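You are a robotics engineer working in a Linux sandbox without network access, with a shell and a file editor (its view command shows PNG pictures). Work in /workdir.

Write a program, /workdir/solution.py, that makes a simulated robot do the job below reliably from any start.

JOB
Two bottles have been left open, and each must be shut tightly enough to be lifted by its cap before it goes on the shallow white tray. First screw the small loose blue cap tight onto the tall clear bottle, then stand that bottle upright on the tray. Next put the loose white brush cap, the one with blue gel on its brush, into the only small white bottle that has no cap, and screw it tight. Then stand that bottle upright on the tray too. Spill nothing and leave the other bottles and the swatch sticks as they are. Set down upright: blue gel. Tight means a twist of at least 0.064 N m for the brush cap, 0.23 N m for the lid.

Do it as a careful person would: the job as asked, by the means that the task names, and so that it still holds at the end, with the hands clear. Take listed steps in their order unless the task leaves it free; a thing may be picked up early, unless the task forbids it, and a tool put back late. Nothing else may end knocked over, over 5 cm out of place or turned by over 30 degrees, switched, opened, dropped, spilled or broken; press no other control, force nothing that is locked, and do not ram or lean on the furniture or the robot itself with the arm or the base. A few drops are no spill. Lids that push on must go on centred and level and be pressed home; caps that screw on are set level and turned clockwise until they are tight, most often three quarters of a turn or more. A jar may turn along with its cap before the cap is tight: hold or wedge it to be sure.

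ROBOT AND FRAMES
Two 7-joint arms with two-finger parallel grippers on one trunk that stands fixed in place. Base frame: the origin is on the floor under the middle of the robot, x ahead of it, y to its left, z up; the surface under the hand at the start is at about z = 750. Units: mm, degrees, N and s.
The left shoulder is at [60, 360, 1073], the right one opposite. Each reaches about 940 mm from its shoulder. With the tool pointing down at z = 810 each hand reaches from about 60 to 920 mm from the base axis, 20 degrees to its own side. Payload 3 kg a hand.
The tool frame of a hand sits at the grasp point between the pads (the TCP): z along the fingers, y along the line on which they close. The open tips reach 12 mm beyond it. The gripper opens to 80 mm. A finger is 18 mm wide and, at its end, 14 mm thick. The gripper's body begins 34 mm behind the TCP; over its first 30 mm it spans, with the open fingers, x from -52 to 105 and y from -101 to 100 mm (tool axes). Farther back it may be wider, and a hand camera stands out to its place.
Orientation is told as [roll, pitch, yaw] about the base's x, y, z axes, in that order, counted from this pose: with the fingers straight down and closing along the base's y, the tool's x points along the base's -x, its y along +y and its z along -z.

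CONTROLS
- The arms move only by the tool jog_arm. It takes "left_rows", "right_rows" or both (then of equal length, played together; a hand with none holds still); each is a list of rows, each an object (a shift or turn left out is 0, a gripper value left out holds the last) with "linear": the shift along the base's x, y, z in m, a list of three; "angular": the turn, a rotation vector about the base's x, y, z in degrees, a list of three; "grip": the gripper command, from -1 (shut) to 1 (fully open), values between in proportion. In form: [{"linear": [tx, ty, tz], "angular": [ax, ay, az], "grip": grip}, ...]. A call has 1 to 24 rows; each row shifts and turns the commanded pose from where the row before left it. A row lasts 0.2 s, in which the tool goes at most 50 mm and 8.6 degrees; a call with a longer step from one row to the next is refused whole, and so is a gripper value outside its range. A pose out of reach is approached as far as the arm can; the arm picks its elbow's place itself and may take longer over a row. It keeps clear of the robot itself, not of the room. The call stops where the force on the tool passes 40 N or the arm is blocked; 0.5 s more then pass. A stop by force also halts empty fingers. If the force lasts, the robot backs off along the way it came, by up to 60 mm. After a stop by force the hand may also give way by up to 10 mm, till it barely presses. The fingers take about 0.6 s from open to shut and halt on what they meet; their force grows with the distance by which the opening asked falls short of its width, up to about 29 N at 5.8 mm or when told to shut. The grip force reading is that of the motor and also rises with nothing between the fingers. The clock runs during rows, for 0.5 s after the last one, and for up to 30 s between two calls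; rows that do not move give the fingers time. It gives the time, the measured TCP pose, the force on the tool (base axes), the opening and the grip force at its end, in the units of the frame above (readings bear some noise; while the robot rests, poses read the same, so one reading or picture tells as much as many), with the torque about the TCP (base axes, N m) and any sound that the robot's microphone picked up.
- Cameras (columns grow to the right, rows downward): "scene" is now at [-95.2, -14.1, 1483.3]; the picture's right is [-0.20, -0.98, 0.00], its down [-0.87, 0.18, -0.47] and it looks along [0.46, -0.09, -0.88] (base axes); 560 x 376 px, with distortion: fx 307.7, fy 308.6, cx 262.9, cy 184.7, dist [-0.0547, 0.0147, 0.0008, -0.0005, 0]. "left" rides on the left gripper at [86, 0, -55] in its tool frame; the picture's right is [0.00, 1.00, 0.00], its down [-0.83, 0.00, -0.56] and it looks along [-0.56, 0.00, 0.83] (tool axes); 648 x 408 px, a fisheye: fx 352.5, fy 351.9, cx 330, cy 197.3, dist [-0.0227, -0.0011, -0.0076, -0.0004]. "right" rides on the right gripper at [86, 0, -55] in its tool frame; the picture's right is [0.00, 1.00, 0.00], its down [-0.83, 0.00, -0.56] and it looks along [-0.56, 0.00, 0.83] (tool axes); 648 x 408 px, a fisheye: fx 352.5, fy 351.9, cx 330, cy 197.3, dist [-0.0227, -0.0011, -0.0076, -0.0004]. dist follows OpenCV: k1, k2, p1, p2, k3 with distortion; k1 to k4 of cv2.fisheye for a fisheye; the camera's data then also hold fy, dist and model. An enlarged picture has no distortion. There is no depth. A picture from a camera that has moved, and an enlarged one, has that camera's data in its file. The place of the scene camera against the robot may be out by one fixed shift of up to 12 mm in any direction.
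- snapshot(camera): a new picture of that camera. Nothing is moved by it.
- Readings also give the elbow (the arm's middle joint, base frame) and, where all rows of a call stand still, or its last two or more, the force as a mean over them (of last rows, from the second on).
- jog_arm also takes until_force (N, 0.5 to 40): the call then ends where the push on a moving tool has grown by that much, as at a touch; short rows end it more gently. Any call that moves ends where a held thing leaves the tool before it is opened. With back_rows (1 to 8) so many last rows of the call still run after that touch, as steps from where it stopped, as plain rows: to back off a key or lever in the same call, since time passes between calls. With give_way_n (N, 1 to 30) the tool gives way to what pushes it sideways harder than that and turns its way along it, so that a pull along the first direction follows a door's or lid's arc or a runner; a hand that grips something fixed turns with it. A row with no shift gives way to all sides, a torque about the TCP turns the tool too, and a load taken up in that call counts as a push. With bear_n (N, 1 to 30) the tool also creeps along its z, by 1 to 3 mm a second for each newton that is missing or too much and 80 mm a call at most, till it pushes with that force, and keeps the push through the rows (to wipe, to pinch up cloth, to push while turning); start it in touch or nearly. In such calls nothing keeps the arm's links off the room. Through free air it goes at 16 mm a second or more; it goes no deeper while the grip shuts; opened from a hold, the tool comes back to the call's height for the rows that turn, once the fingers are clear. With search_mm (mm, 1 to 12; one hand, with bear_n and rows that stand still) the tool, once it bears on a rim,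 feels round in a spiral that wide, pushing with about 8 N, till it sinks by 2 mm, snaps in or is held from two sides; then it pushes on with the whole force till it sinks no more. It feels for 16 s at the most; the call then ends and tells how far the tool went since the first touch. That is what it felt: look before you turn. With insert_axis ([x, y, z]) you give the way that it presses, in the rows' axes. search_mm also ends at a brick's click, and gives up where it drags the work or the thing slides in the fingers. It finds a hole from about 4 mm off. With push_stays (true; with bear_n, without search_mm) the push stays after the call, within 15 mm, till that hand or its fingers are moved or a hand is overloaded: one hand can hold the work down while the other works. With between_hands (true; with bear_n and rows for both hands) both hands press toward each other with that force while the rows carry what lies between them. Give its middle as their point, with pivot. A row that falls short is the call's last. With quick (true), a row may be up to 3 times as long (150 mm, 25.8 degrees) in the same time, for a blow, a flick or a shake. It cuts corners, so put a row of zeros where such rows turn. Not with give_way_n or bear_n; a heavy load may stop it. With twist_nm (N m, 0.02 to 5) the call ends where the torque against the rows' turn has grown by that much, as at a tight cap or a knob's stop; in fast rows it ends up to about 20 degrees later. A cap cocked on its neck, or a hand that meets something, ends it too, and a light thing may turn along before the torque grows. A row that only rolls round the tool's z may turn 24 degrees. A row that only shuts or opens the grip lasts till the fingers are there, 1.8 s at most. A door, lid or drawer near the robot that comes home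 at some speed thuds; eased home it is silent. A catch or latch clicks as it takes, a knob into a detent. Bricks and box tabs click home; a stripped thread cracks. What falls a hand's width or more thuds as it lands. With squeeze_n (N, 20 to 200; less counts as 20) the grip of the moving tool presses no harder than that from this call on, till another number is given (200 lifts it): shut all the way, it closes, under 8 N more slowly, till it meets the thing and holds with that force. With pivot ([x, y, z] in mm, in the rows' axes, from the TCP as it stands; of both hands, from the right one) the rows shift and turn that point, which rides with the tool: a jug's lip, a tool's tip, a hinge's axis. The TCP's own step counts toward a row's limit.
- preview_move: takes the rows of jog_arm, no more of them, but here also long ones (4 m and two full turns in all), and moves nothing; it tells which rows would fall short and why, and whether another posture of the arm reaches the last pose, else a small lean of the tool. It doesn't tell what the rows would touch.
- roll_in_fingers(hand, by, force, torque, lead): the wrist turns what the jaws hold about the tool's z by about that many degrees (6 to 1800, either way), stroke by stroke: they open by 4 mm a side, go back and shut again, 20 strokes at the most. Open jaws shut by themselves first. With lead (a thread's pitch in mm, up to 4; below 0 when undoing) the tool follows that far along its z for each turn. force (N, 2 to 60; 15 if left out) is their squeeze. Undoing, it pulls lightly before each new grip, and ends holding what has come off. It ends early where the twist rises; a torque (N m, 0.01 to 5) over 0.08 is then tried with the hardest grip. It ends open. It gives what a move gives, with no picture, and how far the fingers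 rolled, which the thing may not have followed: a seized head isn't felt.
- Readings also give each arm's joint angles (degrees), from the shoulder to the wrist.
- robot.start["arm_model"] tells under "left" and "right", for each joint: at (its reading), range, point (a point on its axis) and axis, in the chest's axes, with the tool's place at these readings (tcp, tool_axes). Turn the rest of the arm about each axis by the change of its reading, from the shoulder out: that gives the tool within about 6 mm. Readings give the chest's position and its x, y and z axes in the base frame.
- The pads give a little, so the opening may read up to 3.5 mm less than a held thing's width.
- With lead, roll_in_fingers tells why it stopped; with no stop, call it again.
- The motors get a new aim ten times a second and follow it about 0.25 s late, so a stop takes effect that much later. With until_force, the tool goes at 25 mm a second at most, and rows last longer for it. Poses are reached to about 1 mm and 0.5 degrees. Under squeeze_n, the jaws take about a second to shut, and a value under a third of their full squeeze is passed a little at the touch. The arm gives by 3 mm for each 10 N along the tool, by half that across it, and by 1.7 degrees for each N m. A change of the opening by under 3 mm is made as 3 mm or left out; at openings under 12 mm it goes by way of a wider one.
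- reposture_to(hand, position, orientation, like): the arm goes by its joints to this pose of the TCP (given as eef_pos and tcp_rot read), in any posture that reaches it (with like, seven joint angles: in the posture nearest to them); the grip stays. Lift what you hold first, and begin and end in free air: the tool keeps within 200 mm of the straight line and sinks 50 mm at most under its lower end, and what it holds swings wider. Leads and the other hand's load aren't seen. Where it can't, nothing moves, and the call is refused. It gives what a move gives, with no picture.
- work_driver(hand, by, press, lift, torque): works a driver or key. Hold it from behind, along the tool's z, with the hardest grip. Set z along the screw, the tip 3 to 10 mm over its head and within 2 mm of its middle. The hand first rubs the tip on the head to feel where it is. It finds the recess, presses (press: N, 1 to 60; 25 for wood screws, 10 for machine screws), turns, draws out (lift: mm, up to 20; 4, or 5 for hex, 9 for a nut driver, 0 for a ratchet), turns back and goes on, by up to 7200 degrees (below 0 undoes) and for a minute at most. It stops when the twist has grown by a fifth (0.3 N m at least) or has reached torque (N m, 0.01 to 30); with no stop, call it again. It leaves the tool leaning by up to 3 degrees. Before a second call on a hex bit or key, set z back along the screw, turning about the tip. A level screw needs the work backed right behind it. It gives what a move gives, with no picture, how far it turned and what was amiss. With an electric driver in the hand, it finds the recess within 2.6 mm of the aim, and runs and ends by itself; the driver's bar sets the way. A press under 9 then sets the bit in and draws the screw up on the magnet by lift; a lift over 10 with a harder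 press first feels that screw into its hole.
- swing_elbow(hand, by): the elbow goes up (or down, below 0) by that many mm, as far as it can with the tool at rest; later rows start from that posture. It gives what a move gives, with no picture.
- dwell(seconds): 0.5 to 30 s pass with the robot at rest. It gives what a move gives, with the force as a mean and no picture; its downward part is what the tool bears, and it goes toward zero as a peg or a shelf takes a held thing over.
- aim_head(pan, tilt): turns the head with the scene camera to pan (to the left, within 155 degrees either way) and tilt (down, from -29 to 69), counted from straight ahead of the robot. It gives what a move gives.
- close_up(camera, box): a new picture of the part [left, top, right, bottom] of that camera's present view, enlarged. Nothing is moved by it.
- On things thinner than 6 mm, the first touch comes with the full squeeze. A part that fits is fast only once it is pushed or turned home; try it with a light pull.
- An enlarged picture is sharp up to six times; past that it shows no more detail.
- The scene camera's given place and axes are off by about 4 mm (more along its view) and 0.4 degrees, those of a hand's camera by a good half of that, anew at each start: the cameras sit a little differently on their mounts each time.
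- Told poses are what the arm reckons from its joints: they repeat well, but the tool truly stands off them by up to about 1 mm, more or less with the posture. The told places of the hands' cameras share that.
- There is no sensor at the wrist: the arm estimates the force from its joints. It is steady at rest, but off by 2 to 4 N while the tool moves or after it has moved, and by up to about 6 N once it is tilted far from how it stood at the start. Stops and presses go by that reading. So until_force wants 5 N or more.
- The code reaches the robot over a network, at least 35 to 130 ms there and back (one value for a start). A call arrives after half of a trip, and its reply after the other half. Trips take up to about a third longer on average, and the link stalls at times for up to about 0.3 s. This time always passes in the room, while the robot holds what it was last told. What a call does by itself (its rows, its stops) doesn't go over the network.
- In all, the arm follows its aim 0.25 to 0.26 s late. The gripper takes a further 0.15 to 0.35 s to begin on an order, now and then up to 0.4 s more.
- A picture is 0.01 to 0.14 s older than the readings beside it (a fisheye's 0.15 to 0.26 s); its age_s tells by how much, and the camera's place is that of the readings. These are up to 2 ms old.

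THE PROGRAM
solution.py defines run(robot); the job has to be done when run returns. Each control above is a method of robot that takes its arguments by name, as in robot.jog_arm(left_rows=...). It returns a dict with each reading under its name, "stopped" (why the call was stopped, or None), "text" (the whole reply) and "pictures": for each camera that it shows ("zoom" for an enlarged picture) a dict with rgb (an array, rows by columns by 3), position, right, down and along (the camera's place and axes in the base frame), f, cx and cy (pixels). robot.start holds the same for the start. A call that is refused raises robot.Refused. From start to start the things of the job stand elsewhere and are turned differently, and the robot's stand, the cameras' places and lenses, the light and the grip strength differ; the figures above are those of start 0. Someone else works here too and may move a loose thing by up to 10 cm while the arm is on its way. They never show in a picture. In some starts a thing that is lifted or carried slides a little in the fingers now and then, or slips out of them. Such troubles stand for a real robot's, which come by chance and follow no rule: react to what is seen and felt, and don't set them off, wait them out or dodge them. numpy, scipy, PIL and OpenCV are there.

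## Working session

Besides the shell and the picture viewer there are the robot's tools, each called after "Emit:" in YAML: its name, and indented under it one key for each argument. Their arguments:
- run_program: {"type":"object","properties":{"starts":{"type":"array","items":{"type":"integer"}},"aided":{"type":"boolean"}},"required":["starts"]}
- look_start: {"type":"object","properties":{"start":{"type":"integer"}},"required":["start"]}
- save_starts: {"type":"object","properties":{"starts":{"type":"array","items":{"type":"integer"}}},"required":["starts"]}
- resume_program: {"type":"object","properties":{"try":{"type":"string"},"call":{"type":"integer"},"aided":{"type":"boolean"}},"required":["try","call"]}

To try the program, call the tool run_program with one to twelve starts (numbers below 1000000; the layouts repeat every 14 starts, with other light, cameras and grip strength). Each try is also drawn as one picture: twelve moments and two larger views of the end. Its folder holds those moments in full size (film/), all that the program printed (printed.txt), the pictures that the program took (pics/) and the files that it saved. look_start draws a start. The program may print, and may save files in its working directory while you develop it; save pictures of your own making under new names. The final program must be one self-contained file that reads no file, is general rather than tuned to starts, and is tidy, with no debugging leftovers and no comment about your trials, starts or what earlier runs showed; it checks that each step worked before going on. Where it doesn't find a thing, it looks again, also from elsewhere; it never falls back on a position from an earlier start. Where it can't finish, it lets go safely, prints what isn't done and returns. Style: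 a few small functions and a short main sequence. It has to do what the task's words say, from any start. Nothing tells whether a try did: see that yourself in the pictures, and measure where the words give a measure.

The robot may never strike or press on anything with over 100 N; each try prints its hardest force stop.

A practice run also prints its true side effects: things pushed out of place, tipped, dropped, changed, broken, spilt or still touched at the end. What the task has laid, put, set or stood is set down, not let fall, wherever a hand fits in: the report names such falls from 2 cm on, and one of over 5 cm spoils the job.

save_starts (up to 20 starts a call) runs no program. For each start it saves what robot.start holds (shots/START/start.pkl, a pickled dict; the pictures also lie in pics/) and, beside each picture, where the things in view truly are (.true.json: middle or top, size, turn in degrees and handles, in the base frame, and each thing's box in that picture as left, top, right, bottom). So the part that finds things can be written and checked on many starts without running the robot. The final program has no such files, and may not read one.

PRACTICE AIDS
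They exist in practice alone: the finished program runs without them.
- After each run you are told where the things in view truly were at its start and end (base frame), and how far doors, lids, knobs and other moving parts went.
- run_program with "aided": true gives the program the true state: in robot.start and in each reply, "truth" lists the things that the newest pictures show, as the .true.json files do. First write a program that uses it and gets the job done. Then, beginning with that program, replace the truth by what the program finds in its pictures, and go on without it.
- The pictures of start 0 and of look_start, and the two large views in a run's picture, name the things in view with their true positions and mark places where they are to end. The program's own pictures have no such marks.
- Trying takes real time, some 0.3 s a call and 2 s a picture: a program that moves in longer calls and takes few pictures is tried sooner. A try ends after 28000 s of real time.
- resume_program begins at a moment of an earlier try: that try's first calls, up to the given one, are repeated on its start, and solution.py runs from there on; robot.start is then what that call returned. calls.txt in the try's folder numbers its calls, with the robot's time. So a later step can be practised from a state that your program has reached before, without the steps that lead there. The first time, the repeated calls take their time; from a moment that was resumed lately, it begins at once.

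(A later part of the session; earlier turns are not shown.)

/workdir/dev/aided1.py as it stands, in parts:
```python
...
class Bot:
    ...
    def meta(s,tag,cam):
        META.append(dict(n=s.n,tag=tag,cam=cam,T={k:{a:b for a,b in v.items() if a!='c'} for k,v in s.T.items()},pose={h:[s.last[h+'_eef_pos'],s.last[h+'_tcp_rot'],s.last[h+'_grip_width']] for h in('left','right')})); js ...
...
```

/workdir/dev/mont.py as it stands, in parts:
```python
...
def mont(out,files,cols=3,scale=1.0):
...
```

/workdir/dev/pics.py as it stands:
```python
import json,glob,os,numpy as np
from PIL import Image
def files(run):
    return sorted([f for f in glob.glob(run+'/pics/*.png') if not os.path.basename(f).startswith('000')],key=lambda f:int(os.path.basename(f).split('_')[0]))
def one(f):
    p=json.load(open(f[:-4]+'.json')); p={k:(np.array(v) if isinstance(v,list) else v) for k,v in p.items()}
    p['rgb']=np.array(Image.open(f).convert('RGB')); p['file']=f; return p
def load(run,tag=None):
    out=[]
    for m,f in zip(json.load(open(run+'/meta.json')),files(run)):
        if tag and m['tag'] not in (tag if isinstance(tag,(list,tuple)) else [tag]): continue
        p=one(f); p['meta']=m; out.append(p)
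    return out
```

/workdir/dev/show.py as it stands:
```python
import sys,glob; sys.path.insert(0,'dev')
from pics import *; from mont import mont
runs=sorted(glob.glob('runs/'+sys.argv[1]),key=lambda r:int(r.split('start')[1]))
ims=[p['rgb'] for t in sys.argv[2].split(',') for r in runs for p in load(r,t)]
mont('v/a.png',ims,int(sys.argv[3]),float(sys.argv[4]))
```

View /workdir/v/a.png

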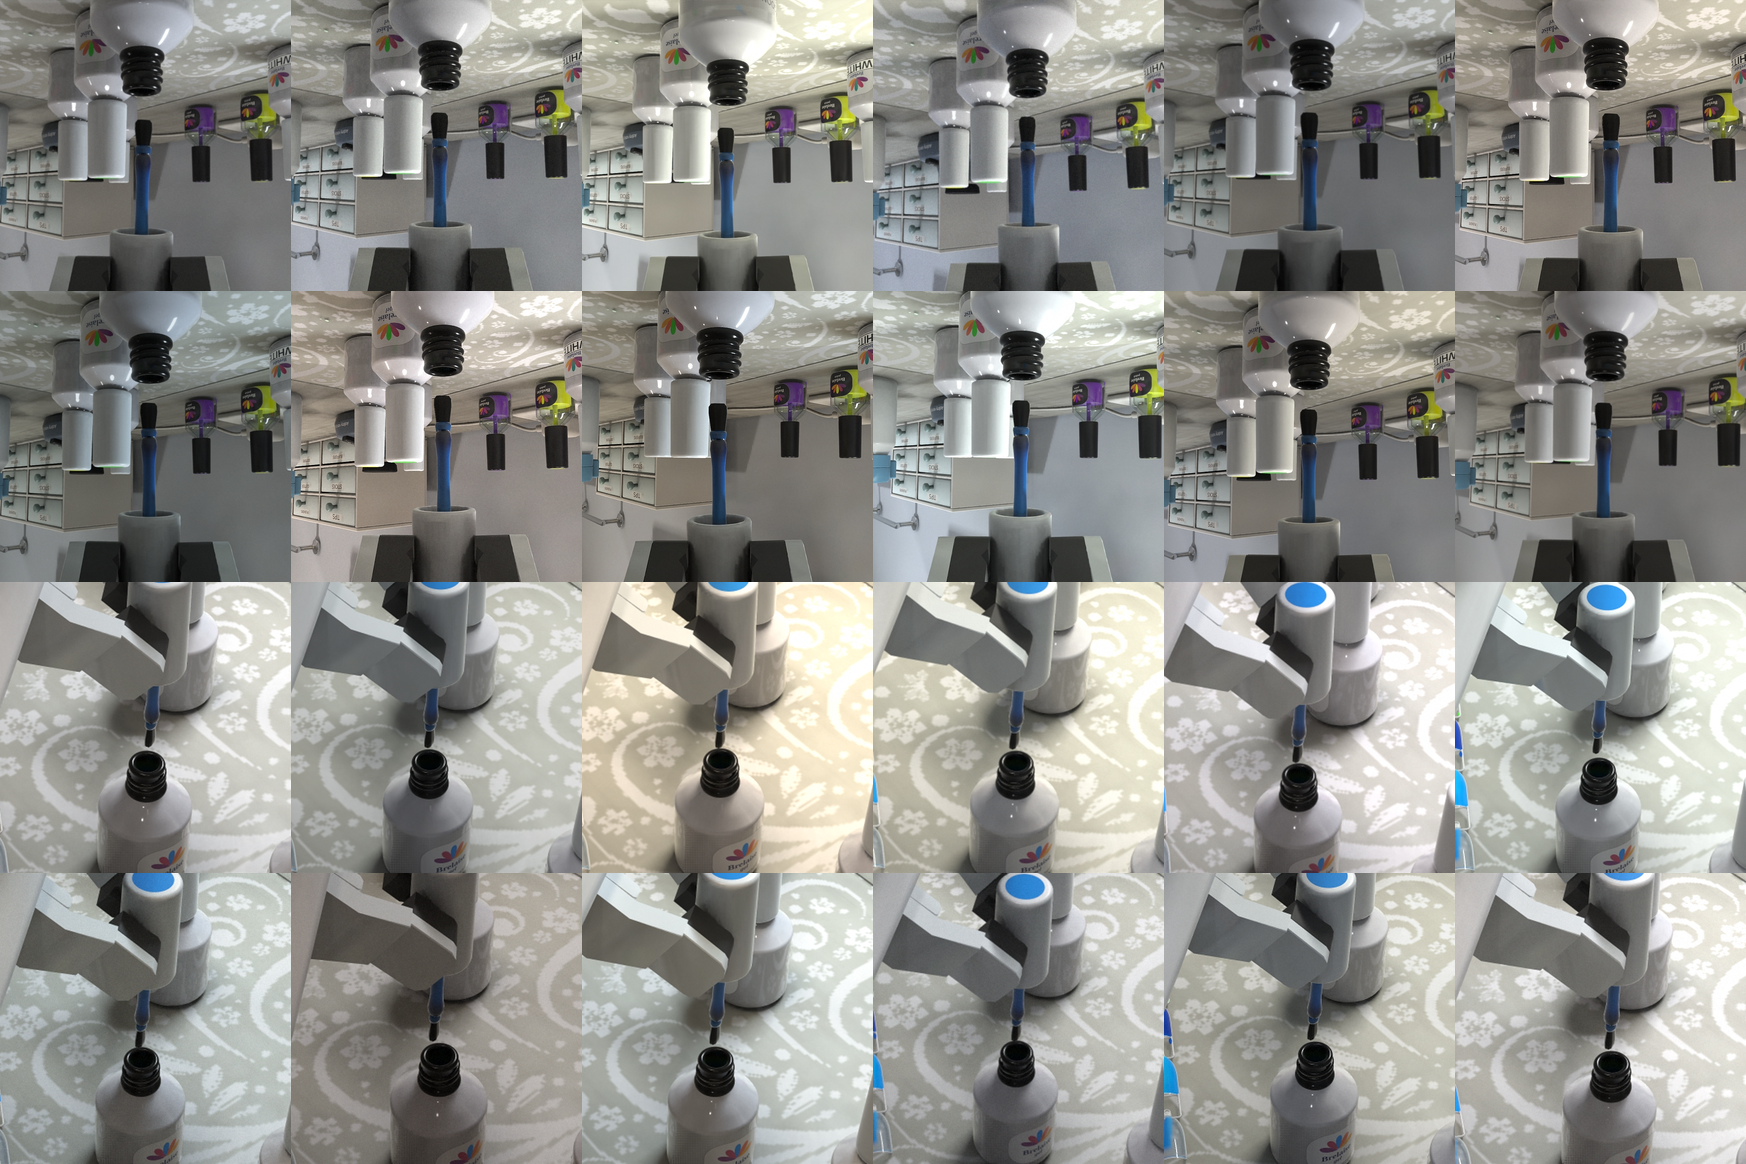

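```bash
cd /workdir; cat > dev/see.py <<'E'
import numpy as np, cv2
from collections import namedtuple
from scipy.optimize import minimize
from scipy.spatial.transform import Rotation as Rot

def unit(a): return np.array([np.cos(np.radians(a)),np.sin(np.radians(a)),0])
def turn(a):
    c,s,_=unit(a); return np.array([[c,-s,0],[s,c,0],[0,0,1]])

def lathe(*circles):
    a=np.linspace(0,2*np.pi,36,endpoint=False)
    return np.vstack([np.c_[r*np.cos(a),r*np.sin(a),np.full(36,z)] for r,z in circles])

class View:
    def __init__(s,p,shift=0):
        s.p=p; s.eye=np.array(p['position'],float)+shift; s.axes=np.array([p['right'],p['down'],p['along']],float)
        log=np.log(cv2.GaussianBlur(p['rgb'].astype(np.float32),(0,0),0.7)+10)
        r,g,b=(log-log.mean(2,keepdims=True)).transpose(2,0,1)
        r,g,b=r-np.median(r),g-np.median(g),b-np.median(b)
        peak=log.max(2)
        s.cues=dict(blue=np.clip(np.minimum(b-r,4*np.minimum(g-r,b-g))/0.35-0.3,0,1),
                    dark=np.clip((np.median(peak)-peak)/0.7-0.4,0,1),
                    light=log.min(2)*2)
    def project(s,X):
        p=s.p; x,y,z=np.moveaxis((X-s.eye)@s.axes.T,-1,0); z=np.maximum(z,1)
        r=np.hypot(x,y)+1e-9; k=p.get('dist',(0,0))
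        t=np.arctan2(r,z) if p.get('model')=='fisheye' else r/z
        k=k[:4] if p.get('model')=='fisheye' else k[:2]
        t=t*(1+sum(c*t**(2*i+2) for i,c in enumerate(k)))
        return np.stack([p['f']*t*x/r+p['cx'],p.get('fy',p['f'])*t*y/r+p['cy']],-1).astype(np.float32)
    def sample(s,cue,uv):
        return cv2.remap(s.cues[cue],uv.astype(np.float32),None,cv2.INTER_LINEAR,borderValue=np.nan)
    def outline(s,X,n=120):
        h=cv2.convexHull(s.project(X))[:,0]; h=np.vstack([h,h[:1]])
        d=np.r_[0,np.cumsum(np.linalg.norm(np.diff(h,axis=0),axis=1))]; t=np.linspace(0,d[-1],n,endpoint=False)
        P=np.c_[np.interp(t,d,h[:,0]),np.interp(t,d,h[:,1])]
        T=np.roll(P,-1,0)-np.roll(P,1,0); N=np.c_[T[:,1],-T[:,0]]/(np.linalg.norm(T,axis=1,keepdims=True)+1e-9)
        return P,N
E
python3 - <<'E'
import sys,glob; sys.path.insert(0,'dev')
from pics import *; from mont import mont; from see import *
ims=[]
for run,tags in (('runs/012_start8',['s_front','h_front','lid_near','lid_over','h_mat','h_mat_z','brush_near','brush_over']),):
    P=load(run,tags)
    for p in P:
        v=View(p); h=p['rgb'].shape[0]
        ims+= [p['rgb'],(np.dstack([v.cues['dark'],0*v.cues['dark'],v.cues['blue']])*255).astype(np.uint8)]
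mont('v/a.png',ims,4,0.6)
E
```

```text
(no output)
```

View /workdir/v/a.png

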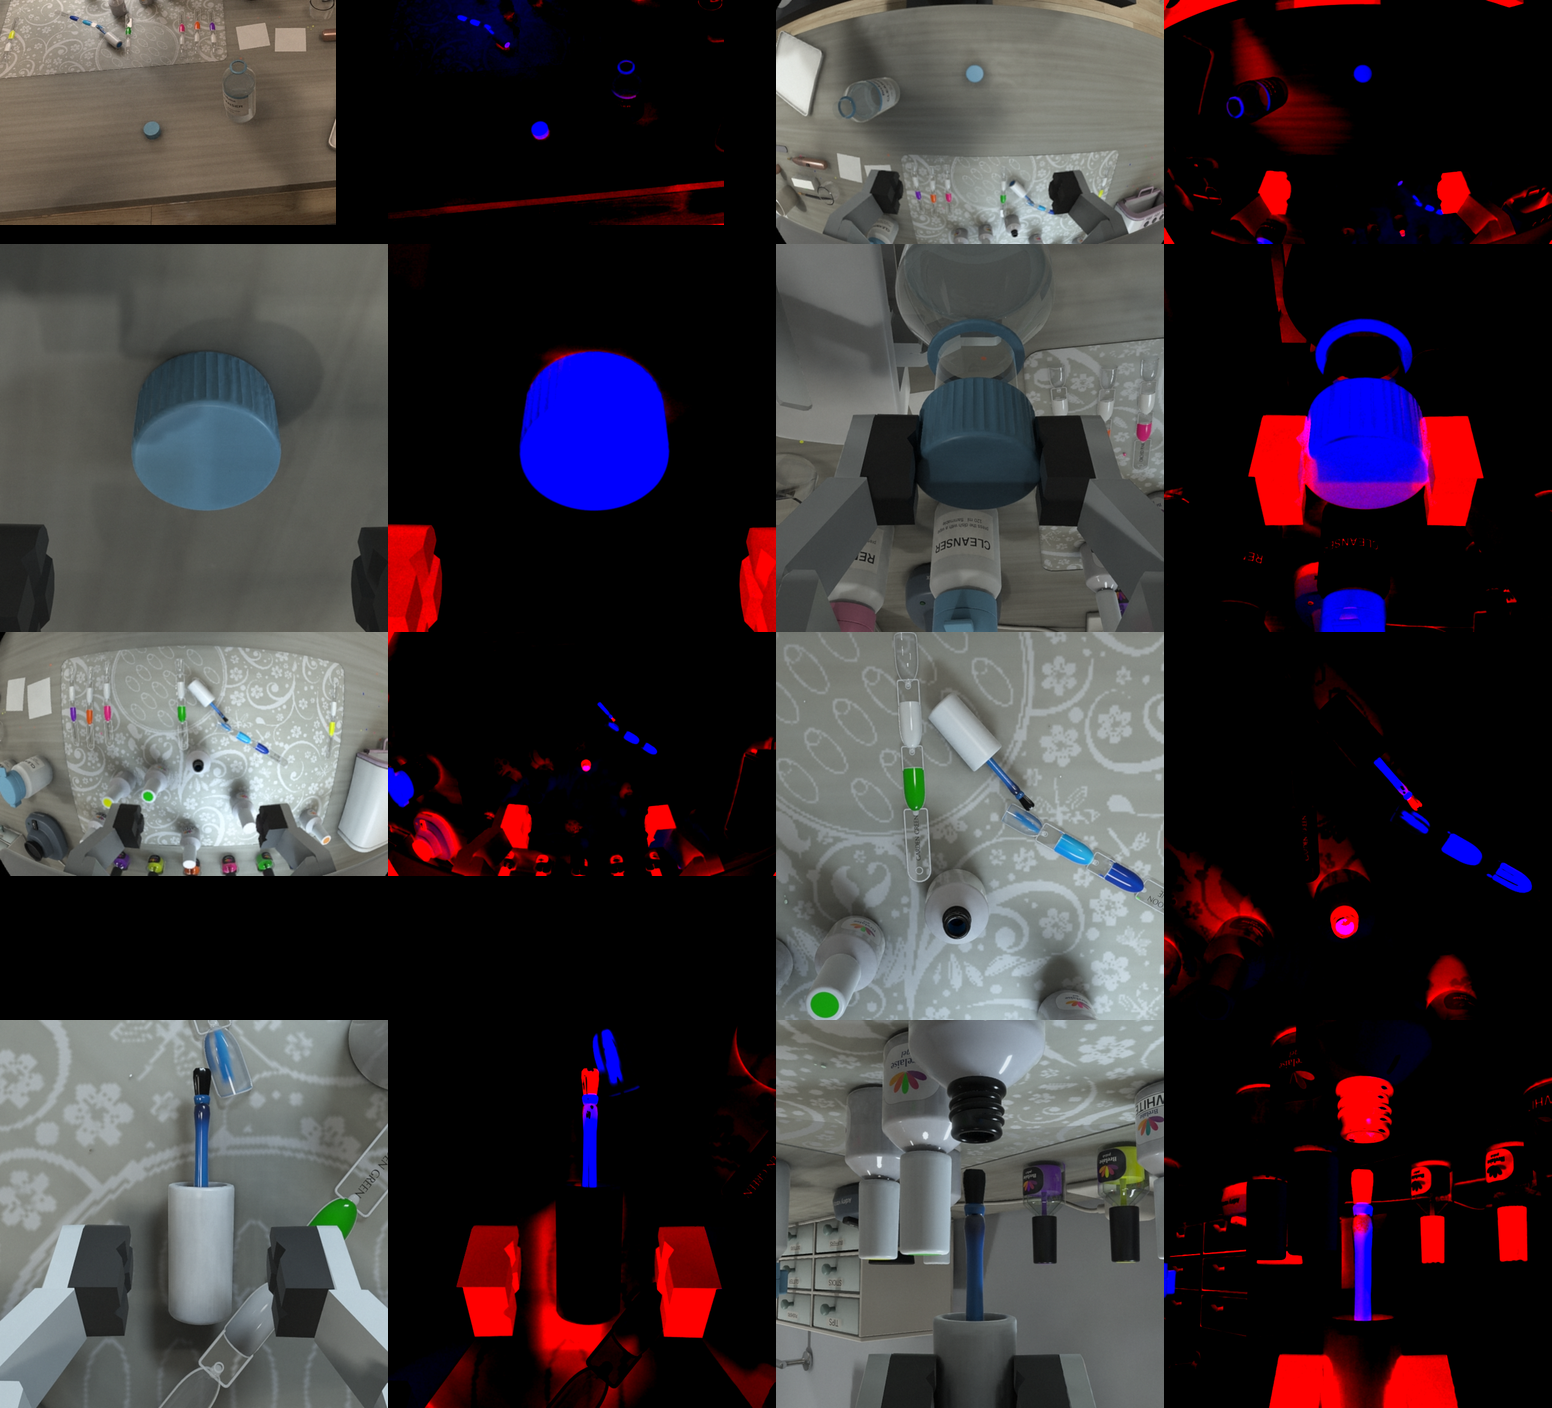

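```bash
cd /workdir; cat >> dev/see.py <<'E'

STEPS=np.linspace(-1,1,16); WEIGHTS=-np.sin(np.pi*STEPS*15/16); WEIGHTS/=WEIGHTS.clip(0).sum()
def match(view,parts,pose,band,each=False):
    px=max(band*view.p['f']/np.linalg.norm(pose[:3]-view.eye),2.5)
    out=[]
    for cue,sign,pts in parts:
        P,N=view.outline(pts@turn(pose[3]).T+pose[:3])
        prof=view.sample(cue,P[:,None]+px*STEPS[:,None]*N[:,None])
        out.append(np.nan_to_num(np.tanh(sign*prof@WEIGHTS)).mean())
    return out if each else np.mean(out)
def climb(f,n,size):
    r=minimize(lambda q:-f(q),np.zeros(n),method='Nelder-Mead',options=dict(initial_simplex=np.vstack([np.zeros(n),np.eye(n)*size]),xatol=0.03,fatol=1e-4))
    return r.x,-r.fun
def fit(view,parts,pose,free=(0,1),bands=(4,1.2)):
    pose=np.array(pose,float); F=np.eye(4)[list(free)]
    for band in bands:
        q,sc=climb(lambda q:match(view,parts,pose+q@F,band),len(F),band/2); pose=pose+q@F
    return pose,sc
def draw(view,parts,pose,im=None,col=(255,255,0)):
    im=view.p['rgb'].copy() if im is None else im
    for cue,sign,pts in parts:
        P,N=view.outline(pts@turn(pose[3]).T+pose[:3])
        cv2.polylines(im,[np.round(P*16).astype(np.int32)],True,col,1,cv2.LINE_AA,4)
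    return im
E
cat > dev/t1.py <<'E'
import sys,glob,time; sys.path.insert(0,'dev')
from pics import *; from mont import mont; from see import *
np.set_printoptions(precision=2,suppress=True,linewidth=160)
runs=sorted(glob.glob('runs/012*'),key=lambda r:int(r.split('start')[1]))
def sizefit(tags,name,z,make,p0):
    A=[];ims=[]
    for r in runs:
        for p in load(r,tags):
            v=View(p); c=p['meta']['T'][name]['centre']; pose=np.array([c[0],c[1],z,0.]); pose,sc=fit(v,make(*p0),pose)
            q,sc=climb(lambda q:match(v,make(*(p0+q[2:])),pose+[q[0],q[1],0,0],1.0),2+len(p0),0.5)
            pose=pose+[q[0],q[1],0,0]; A.append([*(pose[:2]-c[:2]),*(p0+q[2:]),sc]); ims.append(draw(v,make(*(p0+q[2:])),pose))
    A=np.array(A); print(tags,A.mean(0),A.std(0)); return ims[:2]
I=sizefit(['lid_near'],'lid',750,lambda r,h:[('blue',1,lathe((r,0),(r,h-1),(r-1,h)))],np.array([14,16.]))
I+=sizefit(['r_hold'],'bottle',884,lambda r,h,ri:[('blue',1,lathe((r,-h),(r,h))),('blue',-1,lathe((ri,0)))],np.array([14.5,1,10.]))
I+=sizefit(['lid_on'],'lid',902,lambda r,h:[('blue',1,lathe((14.5,-h),(14.5,-h+1.5),(r,-1),(r-1,0)))],np.array([14,19.]))
I+=sizefit(['neck_a','neck_b'],'gel',803,lambda r,h,rt:[('dark',1,lathe((r,-h),(r,-3),(rt,0)))],np.array([6.5,11,5.5]))
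I+=sizefit(['captop'],'brush',832,lambda r:[('blue',1,lathe((r,0)))],np.array([6.5]))
mont('v/a.png',I,5,0.6)
E
python3 dev/t1.py
```

```text
['lid_near'] [ 0.88 -0.05 13.86 15.84  0.73] [1.88 1.89 0.26 0.32 0.01]
['r_hold'] [-1.06 -5.28 12.06  0.89  9.24  0.47] [1.49 2.49 0.98 1.57 1.58 0.13]
['lid_on'] [ 0.34  0.77 13.31 19.68  0.59] [1.59 2.19 0.42 0.95 0.04]
['neck_a', 'neck_b'] [ 0.44 -0.31  6.67 11.34  6.13  0.67] [2.22 1.62 0.14 0.31 0.19 0.04]
['captop'] [0.32 0.49 6.29 0.75] [2.15 1.9  0.13 0.  ]
```

View /workdir/v/a.png

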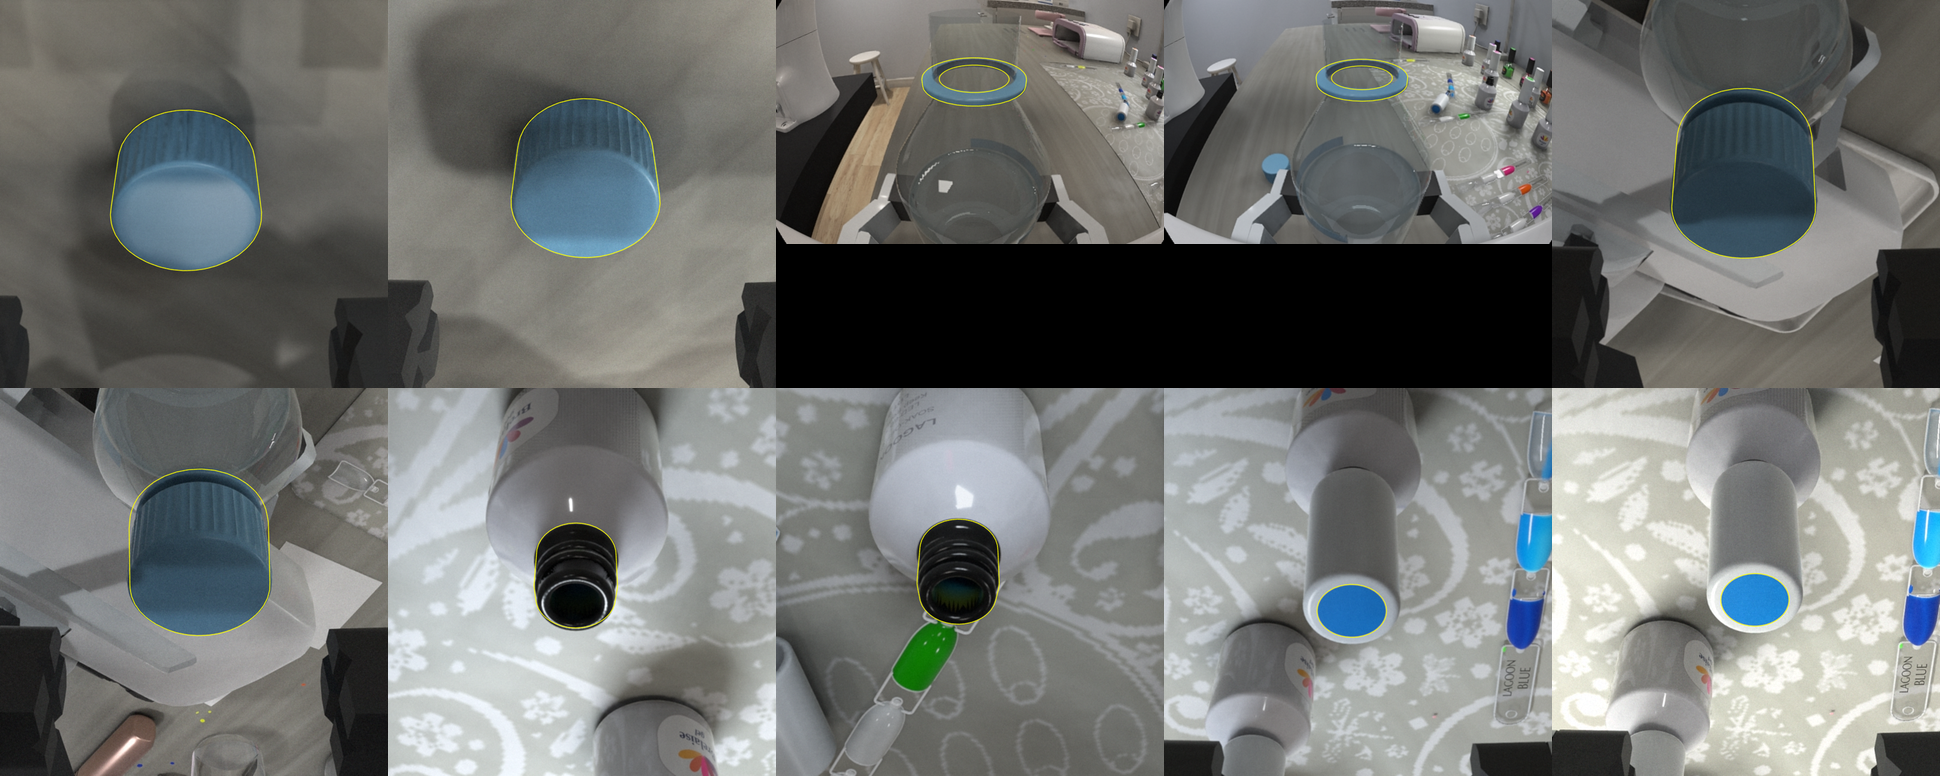

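```bash
cd /workdir; cat > dev/t2.py <<'E'
import sys,glob,time; sys.path.insert(0,'dev')
from pics import *; from mont import mont; from see import *
np.set_printoptions(precision=2,suppress=True,linewidth=160)
runs=sorted(glob.glob('runs/012*'),key=lambda r:int(r.split('start')[1]))
I=[]
mk=lambda r,h,ri:[('blue',1,lathe((r,-h),(r,h))),('blue',-1,lathe((ri,0)))]
for tag in ('r_hold','r_near'):
  A=[]
  for r in runs:
    for p in load(r,tag):
        v=View(p); c=p['meta']['T']['bottle']['centre']; pose=np.array([c[0],c[1],884,0.]); p0=np.array([13.8,0.9,9.5])
        F=np.array([[*p['right'],0],[0,0,1,0]])
        for band in (5,2):
            q,sc=climb(lambda q:match(v,mk(*p0),pose+q@F,band),2,2); pose=pose+q@F
        q,sc=climb(lambda q:match(v,mk(*(p0+q[2:])),pose+q[:2]@F,0.8),5,0.5); pose=pose+q[:2]@F
        A.append([pose[2],*(p0+q[2:]),sc])
  A=np.array(A); print(tag,A.mean(0),A.std(0))
lie=lambda P:P[:,[2,0,1]]
mk=lambda a,rb,b,rs,c,rt,e:[('light',1,lie(lathe((rb-1,a),(rb,a+1),(rb,0)))),('blue',1,lie(lathe((rs,1),(rs,b)))),('dark',1,lie(lathe((rt,c),(rt,e))))]
for tag in ('brush_near','h_mat_z'):
  A=[]
  for r in runs:
    for p in load(r,tag):
        v=View(p); t=p['meta']['T']['brush']; c=t['centre']; pose=np.array([c[0],c[1],760.5,t['yaw']+90]); p0=np.array([-35,9.4,27,1.8,28,1.9,35.]); P0=pose
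        pose,sc=fit(v,mk(*p0),pose,(0,1,3))
        F=np.eye(4)[[0,1,3]]
        for _ in range(2):
            q,sc=climb(lambda q:match(v,mk(*(p0+q[3:])),pose+q[:3]@F,1.2),10,0.5); pose=pose+q[:3]@F; p0=p0+q[3:]
        A.append([*(pose-P0),*p0,*match(v,mk(*p0),pose,1.2,True)])
  I.append(draw(v,mk(*p0),pose))
  A=np.array(A); print(tag,A.mean(0),'\n',A.std(0))
def slab(a,b,r): return np.vstack([lathe((r,0))+[i*(a-r),j*(b-r),0] for i in(-1,1) for j in(-1,1)])
mk=lambda a,b,r:[('light',1,slab(a,b,r))]
for tag in ('s_tray','placed2'):
  A=[]
  for r in runs:
    for p in load(r,tag):
        v=View(p); t=p['meta']['T']['tray']; c=t['centre']; pose=np.array([c[0],c[1],761.5,t['yaw']]); p0=np.array([95,75,12.]); P0=pose
        pose,sc=fit(v,mk(*p0),pose,(0,1,3),(20,8))
        q,sc=climb(lambda q:match(v,mk(*(p0+q[3:])),pose+q[:3]@F,6),6,2); pose=pose+q[:3]@F; p0=p0+q[3:]
        A.append([*(pose-P0),*p0,sc,match(v,mk(*p0),pose,20)])
  I.append(draw(v,mk(*p0),pose))
  A=np.array(A); print(tag,A.mean(0),'\n',A.std(0))
mont('v/a.png',I,4,0.7)
E
python3 dev/t2.py
```

```text
r_hold [882.39  11.95   0.66   7.7    0.4 ] [1.95 3.13 0.92 2.96 0.18]
r_near [880.04  12.62   0.69   8.11   0.43] [3.65 2.46 0.39 2.5  0.11]
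brush_near [  0.32  -1.29   0.    -0.37 -34.39   9.09  27.73   2.03  27.83   2.43  34.8    0.67   0.73   0.68] 
 [1.95 1.6  0.   0.28 1.45 0.2  0.52 0.05 0.54 0.07 0.63 0.05 0.01 0.01]
h_mat_z [  0.86   0.7    0.    -0.38 -35.34   9.07  26.64   2.07  26.77   2.34  33.4    0.57   0.72   0.65] 
 [2.3  1.91 0.   0.31 0.32 0.09 0.26 0.03 0.25 0.06 0.37 0.03 0.   0.01]
s_tray [ 8.09 -2.04  0.    0.04 97.17 76.63 11.15  0.73  0.74] 
 [5.48 2.54 0.   0.46 0.52 0.47 0.97 0.03 0.03]
placed2 [-0.18  2.28  0.    0.13 96.27 74.92 13.58  0.52  0.55] 
 [2.13 5.2  0.   0.57 2.51 2.06 2.09 0.06 0.06]
```

View /workdir/v/a.png

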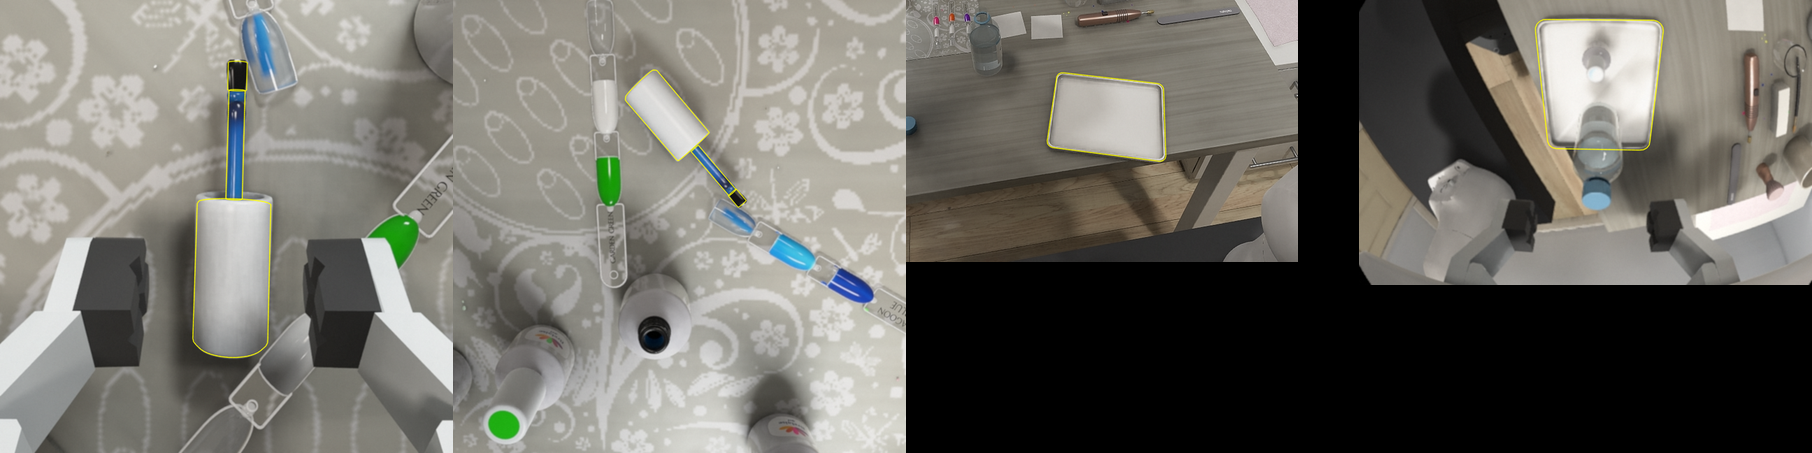

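```bash
cd /workdir; cat > dev/t3.py <<'E'
import sys,glob,time; sys.path.insert(0,'dev')
from pics import *; from mont import mont; from see import *
np.set_printoptions(precision=2,suppress=True,linewidth=160)
runs=sorted(glob.glob('runs/012*'),key=lambda r:int(r.split('start')[1]))
I=[]
mk=lambda r,h,ri:[('blue',1,lathe((r,-h),(r,h))),('blue',-1,lathe((ri,0)))]
for tag in ('r_hold','r_near','h_front'):
  A=[]
  for r in runs:
    for p in load(r,tag):
        v=View(p); c=p['meta']['T']['bottle']['centre']; pose=np.array([c[0],c[1],882,0.]); p0=np.array([13.8,0.9,9.8])
        F=np.array([[*p['right'],0],[0,0,1,0]]) if tag!='h_front' else np.eye(4)[:2]
        pose=max((pose+np.array([i,j])@F for i in range(-6,7) for j in range(-6,7)),key=lambda q:match(v,mk(*p0),q,3))
        for _ in range(2):
            q,sc=climb(lambda q:match(v,mk(*(p0+q[2:])),pose+q[:2]@F,1.2),5,0.5); pose=pose+q[:2]@F; p0=p0+q[2:]
        A.append([pose[2],*p0,sc])
  A=np.array(A); A=A[A[:,-1]>0.4]; print(tag,len(A),A.mean(0),A.std(0))
E
python3 dev/t3.py; python3 dev/show.py '012*' placed2,captop 6 0.45
```

```text
r_hold 12 [880.92  13.38   0.93   9.35   0.55] [1.34 0.78 0.1  0.46 0.04]
r_near 12 [881.21  13.65   0.57   9.27   0.49] [1.41 0.3  0.09 0.28 0.03]
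h_front 11 [882.    13.8    0.39  10.17   0.5 ] [0.   0.35 0.21 0.2  0.04]
```

View /workdir/v/a.png

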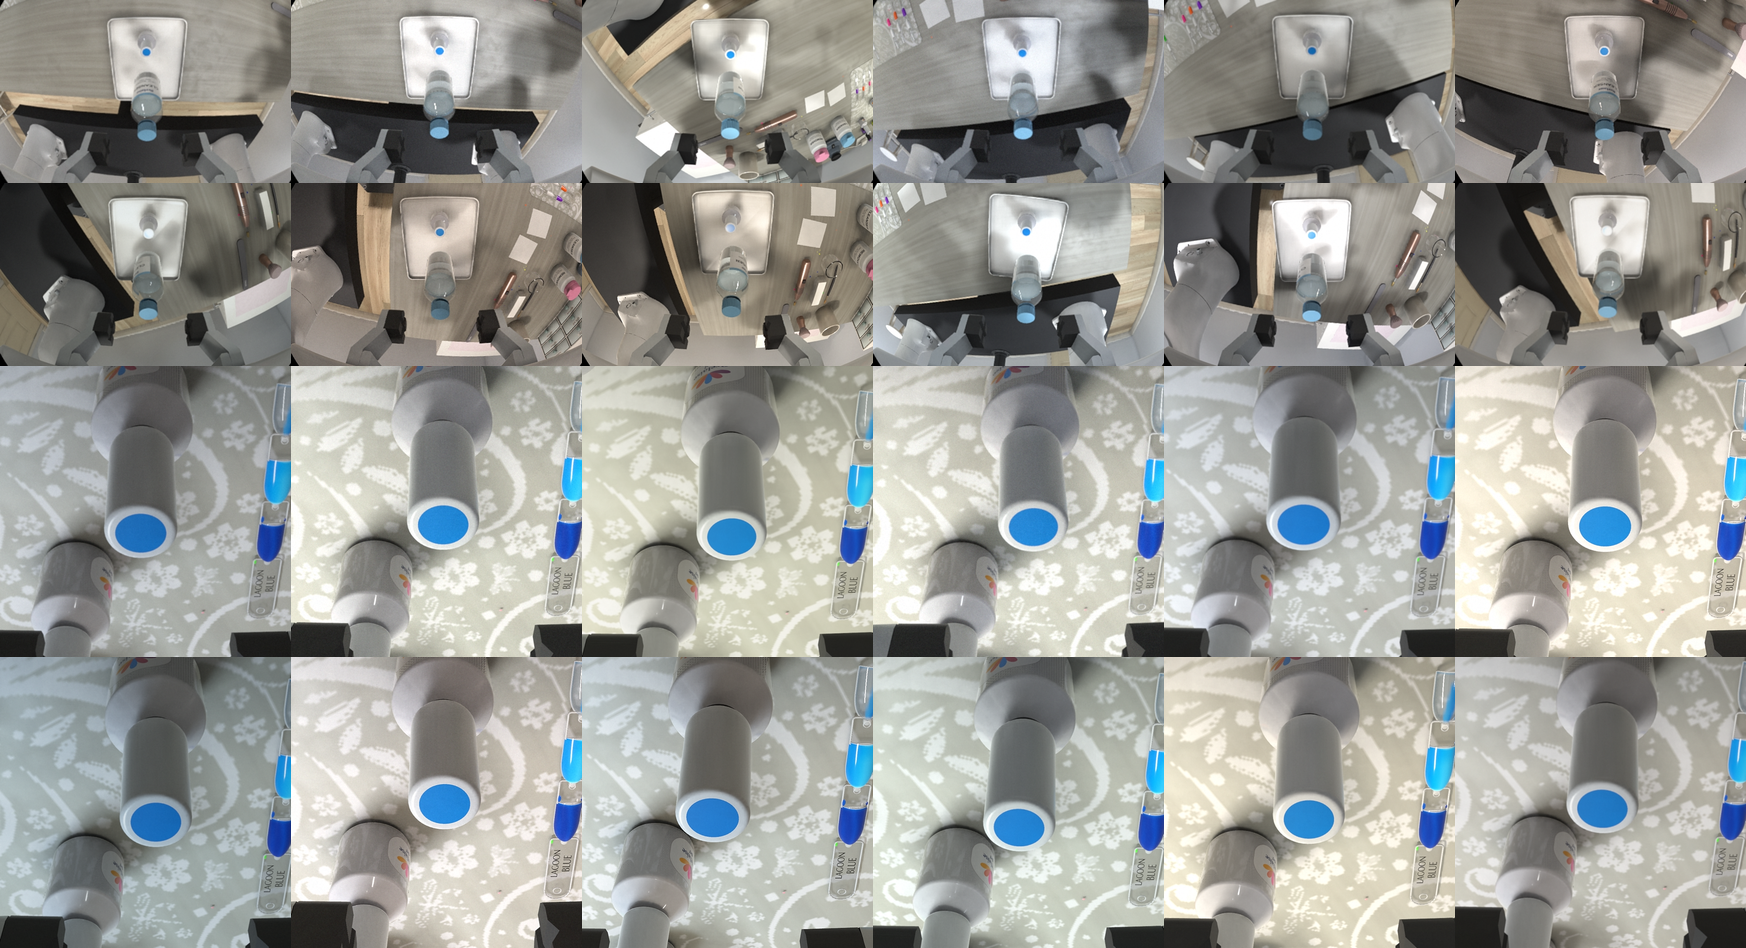

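```bash
cd /workdir; cat >> dev/see.py <<'E'

Shape=namedtuple('Shape','name parts grain yaws')
lie=lambda P:P[:,[2,0,1]]
LID=Shape('lid',[('blue',1,lathe((13.9,-8),(13.9,7),(12.9,8)))],1.5,[0])
RING=Shape('bottle',[('blue',1,lathe((13.6,-.8),(13.6,.8))),('blue',-1,lathe((9.6,0)))],1,[0])
SHUT=Shape('lid',[('blue',1,lathe((13.6,-13.8),(13.9,-8),(13.9,7),(12.9,8)))],1.5,[0])
NECK=Shape('gel',[('dark',1,lathe((6.7,-6),(6.7,2.5),(6.1,5.5)))],1,[0])
DISC=Shape('brush',[('blue',1,lathe((6.3,0)))],1,[0])
BRUSH=Shape('brush',[('light',1,lie(lathe((8.1,-35),(9.1,-34),(9.1,0)))),('blue',1,lie(lathe((2,1),(2,27.3)))),('dark',1,lie(lathe((2.4,27.4),(2.4,34.3))))],1,range(0,360,6))
TRAY=Shape('tray',[('light',1,np.vstack([lathe((12,0))+[i*84,j*64,0] for i in(-1,1) for j in(-1,1)]))],4,range(0,180,6))
def seeds(view,shape,near,radius,count=6):
    size=max(np.linalg.norm(pts[:,:2],axis=1).max() for _,_,pts in shape.parts)/shape.grain+6; size=int(size)
    g=np.arange(-radius-size*shape.grain,radius+size*shape.grain,shape.grain); X,Y=np.meshgrid(g,g)
    grid=np.dstack([X,Y,0*X])+near[:3]; uv=view.project(grid)
    plans={}
    for cue,_,_ in shape.parts: plans[cue]=np.nan_to_num(view.sample(cue,uv),nan=np.median(view.cues[cue]))
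    R=np.zeros((len(shape.yaws),)+X.shape,np.float32)
    for i,yaw in enumerate(shape.yaws):
        for cue,sign,pts in shape.parts:
            mask=np.zeros((2*size+1,)*2,np.float32)
            cv2.fillConvexPoly(mask,cv2.convexHull(np.int32(np.round((pts@turn(yaw).T)[:,:2]/shape.grain+size))),1)
            k=mask-cv2.GaussianBlur(mask,(0,0),2.5)
            R[i]+=np.tanh(sign*cv2.filter2D(plans[cue],-1,k/k.clip(0).sum()))
    best=R.max(0)*(np.hypot(X,Y)<=radius)
    peaks=np.flatnonzero((best==cv2.dilate(best,np.ones((size,size))))&(best>0.05))
    peaks=peaks[np.argsort(-best.flat[peaks])[:count]]
    return [np.r_[grid.reshape(-1,3)[i],shape.yaws[R.reshape(len(R),-1)[:,i].argmax()]] for i in peaks]
def cands(view,shape,near,radius):
    out=[]
    for s in seeds(view,shape,np.array(near,float),radius):
        pose,sc=fit(view,shape.parts,s,(0,1,3) if len(shape.yaws)>1 else (0,1),(4*shape.grain,1.3*shape.grain))
        out.append((min(min(match(view,shape.parts,pose,b*shape.grain,True)) for b in (4,1.3)),pose))
    return sorted(out,key=lambda c:-c[0])
E
cat > dev/t4.py <<'E'
import sys,glob,time; sys.path.insert(0,'dev')
from pics import *; from mont import mont; from see import *
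np.set_printoptions(precision=2,suppress=True,linewidth=200)
runs=sorted(glob.glob('runs/012*'),key=lambda r:int(r.split('start')[1]))
def test(tag,shape,z,radius):
    T=[];F=[];E=[];t0=time.time()
    for r in runs:
        for p in load(r,tag):
            v=View(p); c=np.array(p['meta']['T'][shape.name]['centre'][:2]+[z])
            C=cands(v,shape,c+[radius*.2,-radius*.13,0],radius); ok=[np.linalg.norm(q[:3]-c)<25 for s,q in C]
            T.append(max([s for (s,q),o in zip(C,ok) if o],default=0)); F.append(max([s for (s,q),o in zip(C,ok) if not o],default=0))
            E+=[np.linalg.norm(q[:3]-c) for (s,q),o in zip(C,ok) if o][:1]
    print('%-10s %-6s true'%(tag,shape.name),np.sort(T)[[0,1,2,-1]],'false',np.sort(F)[-3:],'wrong',sum(np.array(F)>=T),'err %.1f %.1f'%(np.mean(E),np.max(E)),'%.1fs'%((time.time()-t0)/len(T)),flush=True)
if __name__=='__main__':
  for a in [('s_front',LID,758,350),('s_front',RING,881,300),('s_tray',TRAY,762,400),('s_tray2',TRAY,762,400),('s_tray3',TRAY,762,400),('s_tray3',SHUT,898,200),('s_mat',NECK,797.5,300),('s_mat',BRUSH,760.5,250),
    ('h_front',LID,758,250),('h_front',RING,881,200),('r_high',RING,881,120),('lid_high',LID,758,130),('lid_near',LID,758,20),('lid_on',SHUT,894,20),('placed1',SHUT,898,130),('placed1',TRAY,762,200),('placed2',TRAY,762,200),
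    ('h_mat',NECK,797.5,200),('h_mat',BRUSH,760.5,150),('h_mat_z',BRUSH,760.5,100),('h_mat_z',NECK,797.5,100),('neck_a',NECK,797.5,20),('neck_b',NECK,797.5,20),('brush_high',BRUSH,760.5,130),('brush_near',BRUSH,760.5,15),('captop',DISC,832,30),('x',DISC,828,50)]: test(*a)
E
python3 dev/t4.py
```

```text
Traceback (most recent call last):
  File "/workdir/dev/t4.py", line 17, in <module>
    ('h_mat',NECK,797.5,200),('h_mat',BRUSH,760.5,150),('h_mat_z',BRUSH,760.5,100),('h_mat_z',NECK,797.5,100),('neck_a',NECK,797.5,20),('neck_b',NECK,797.5,20),('brush_high',BRUSH,760.5,130),('brush_near',BRUSH,760.5,15),('captop',DISC,832,30),('x',DISC,828,50)]: test(*a)
                                                                                                                                                                                                                                                                        ~~~~^^^^
  File "/workdir/dev/t4.py", line 9, in test
    v=View(p); c=np.array(p['meta']['T'][shape.name]['centre'][:2]+[z])
                          ~~~~~~~~~~~~~~^^^^^^^^^^^^
KeyError: 'lid'
```

```bash
cd /workdir; python3 - <<'E'
s=open('dev/pics.py').read()
s=s.replace("""    for m,f in zip(json.load(open(run+'/meta.json')),files(run)):""","""    M=json.load(open(run+'/meta.json'))
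    for a,b in zip(M[-2::-1],M[::-1]): a['T']={**b['T'],**a['T']}
    for m,f in zip(M,files(run)):""")
open('dev/pics.py','w').write(s)
E
python3 dev/t4.py
```

```text
s_front    lid    true [0.65 0.65 0.65 0.67] false [0.29 0.3  0.31] wrong 0 err 9.3 15.7 0.2s
s_front    bottle true [0.36 0.46 0.47 0.55] false [0.14 0.15 0.15] wrong 0 err 9.7 17.7 0.3s
s_tray     tray   true [0.64 0.66 0.66 0.76] false [0.3  0.3  0.31] wrong 0 err 8.7 15.2 0.4s
s_tray2    tray   true [0.65 0.67 0.68 0.77] false [0.34 0.34 0.34] wrong 0 err 8.8 15.3 0.4s
s_tray3    tray   true [0.   0.63 0.64 0.77] false [0.34 0.34 0.39] wrong 1 err 9.2 15.3 0.4s
s_tray3    lid    true [0.62 0.62 0.63 0.67] false [0.11 0.12 0.13] wrong 0 err 9.2 16.5 0.1s
s_mat      gel    true [0.53 0.56 0.57 0.66] false [0.43 0.48 0.49] wrong 0 err 12.2 22.2 0.2s
s_mat      brush  true [0.09 0.1  0.13 0.25] false [0.   0.01 0.01] wrong 0 err 13.7 21.6 3.4s
h_front    lid    true [0.32 0.46 0.54 0.65] false [0.2  0.21 0.21] wrong 0 err 2.8 5.4 0.2s
h_front    bottle true [0.   0.37 0.38 0.52] false [0.09 0.1  0.12] wrong 1 err 3.0 6.3 0.3s
r_high     bottle true [0.14 0.32 0.35 0.5 ] false [0.1  0.12 0.13] wrong 0 err 2.8 5.3 0.3s
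lid_high   lid    true [0.55 0.57 0.58 0.62] false [0.   0.   0.15] wrong 0 err 2.8 7.2 0.1s
lid_near   lid    true [0.59 0.69 0.7  0.75] false [0 0 0] wrong 0 err 2.6 4.8 0.1s
lid_on     lid    true [0.5  0.51 0.6  0.71] false [0 0 0] wrong 0 err 2.6 4.4 0.1s
placed1    lid    true [0.55 0.56 0.59 0.66] false [0 0 0] wrong 0 err 2.9 4.6 0.1s
placed1    tray   true [0.   0.   0.   0.54] false [0.33 0.33 0.34] wrong 7 err 3.4 5.7 0.3s
numpy/_core/fromnumeric.py:3860: RuntimeWarning: Mean of empty slice.
  return _methods._mean(a, axis=axis, dtype=dtype,
numpy/_core/_methods.py:144: RuntimeWarning: invalid value encountered in scalar divide
  ret = ret.dtype.type(ret / rcount)
Traceback (most recent call last):
  File "/workdir/dev/t4.py", line 17, in <module>
    ('h_mat',NECK,797.5,200),('h_mat',BRUSH,760.5,150),('h_mat_z',BRUSH,760.5,100),('h_mat_z',NECK,797.5,100),('neck_a',NECK,797.5,20),('neck_b',NECK,797.5,20),('brush_high',BRUSH,760.5,130),('brush_near',BRUSH,760.5,15),('captop',DISC,832,30),('x',DISC,828,50)]: test(*a)
                                                                                                                                                                                                                                                                        ~~~~^^^^
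  File "/workdir/dev/t4.py", line 13, in test
    print('%-10s %-6s true'%(tag,shape.name),np.sort(T)[[0,1,2,-1]],'false',np.sort(F)[-3:],'wrong',sum(np.array(F)>=T),'err %.1f %.1f'%(np.mean(E),np.max(E)),'%.1fs'%((time.time()-t0)/len(T)),flush=True)
                                                                                                                                                    ~~~~~~^^^
ValueError: zero-size array to reduction operation maximum which has no identity
```

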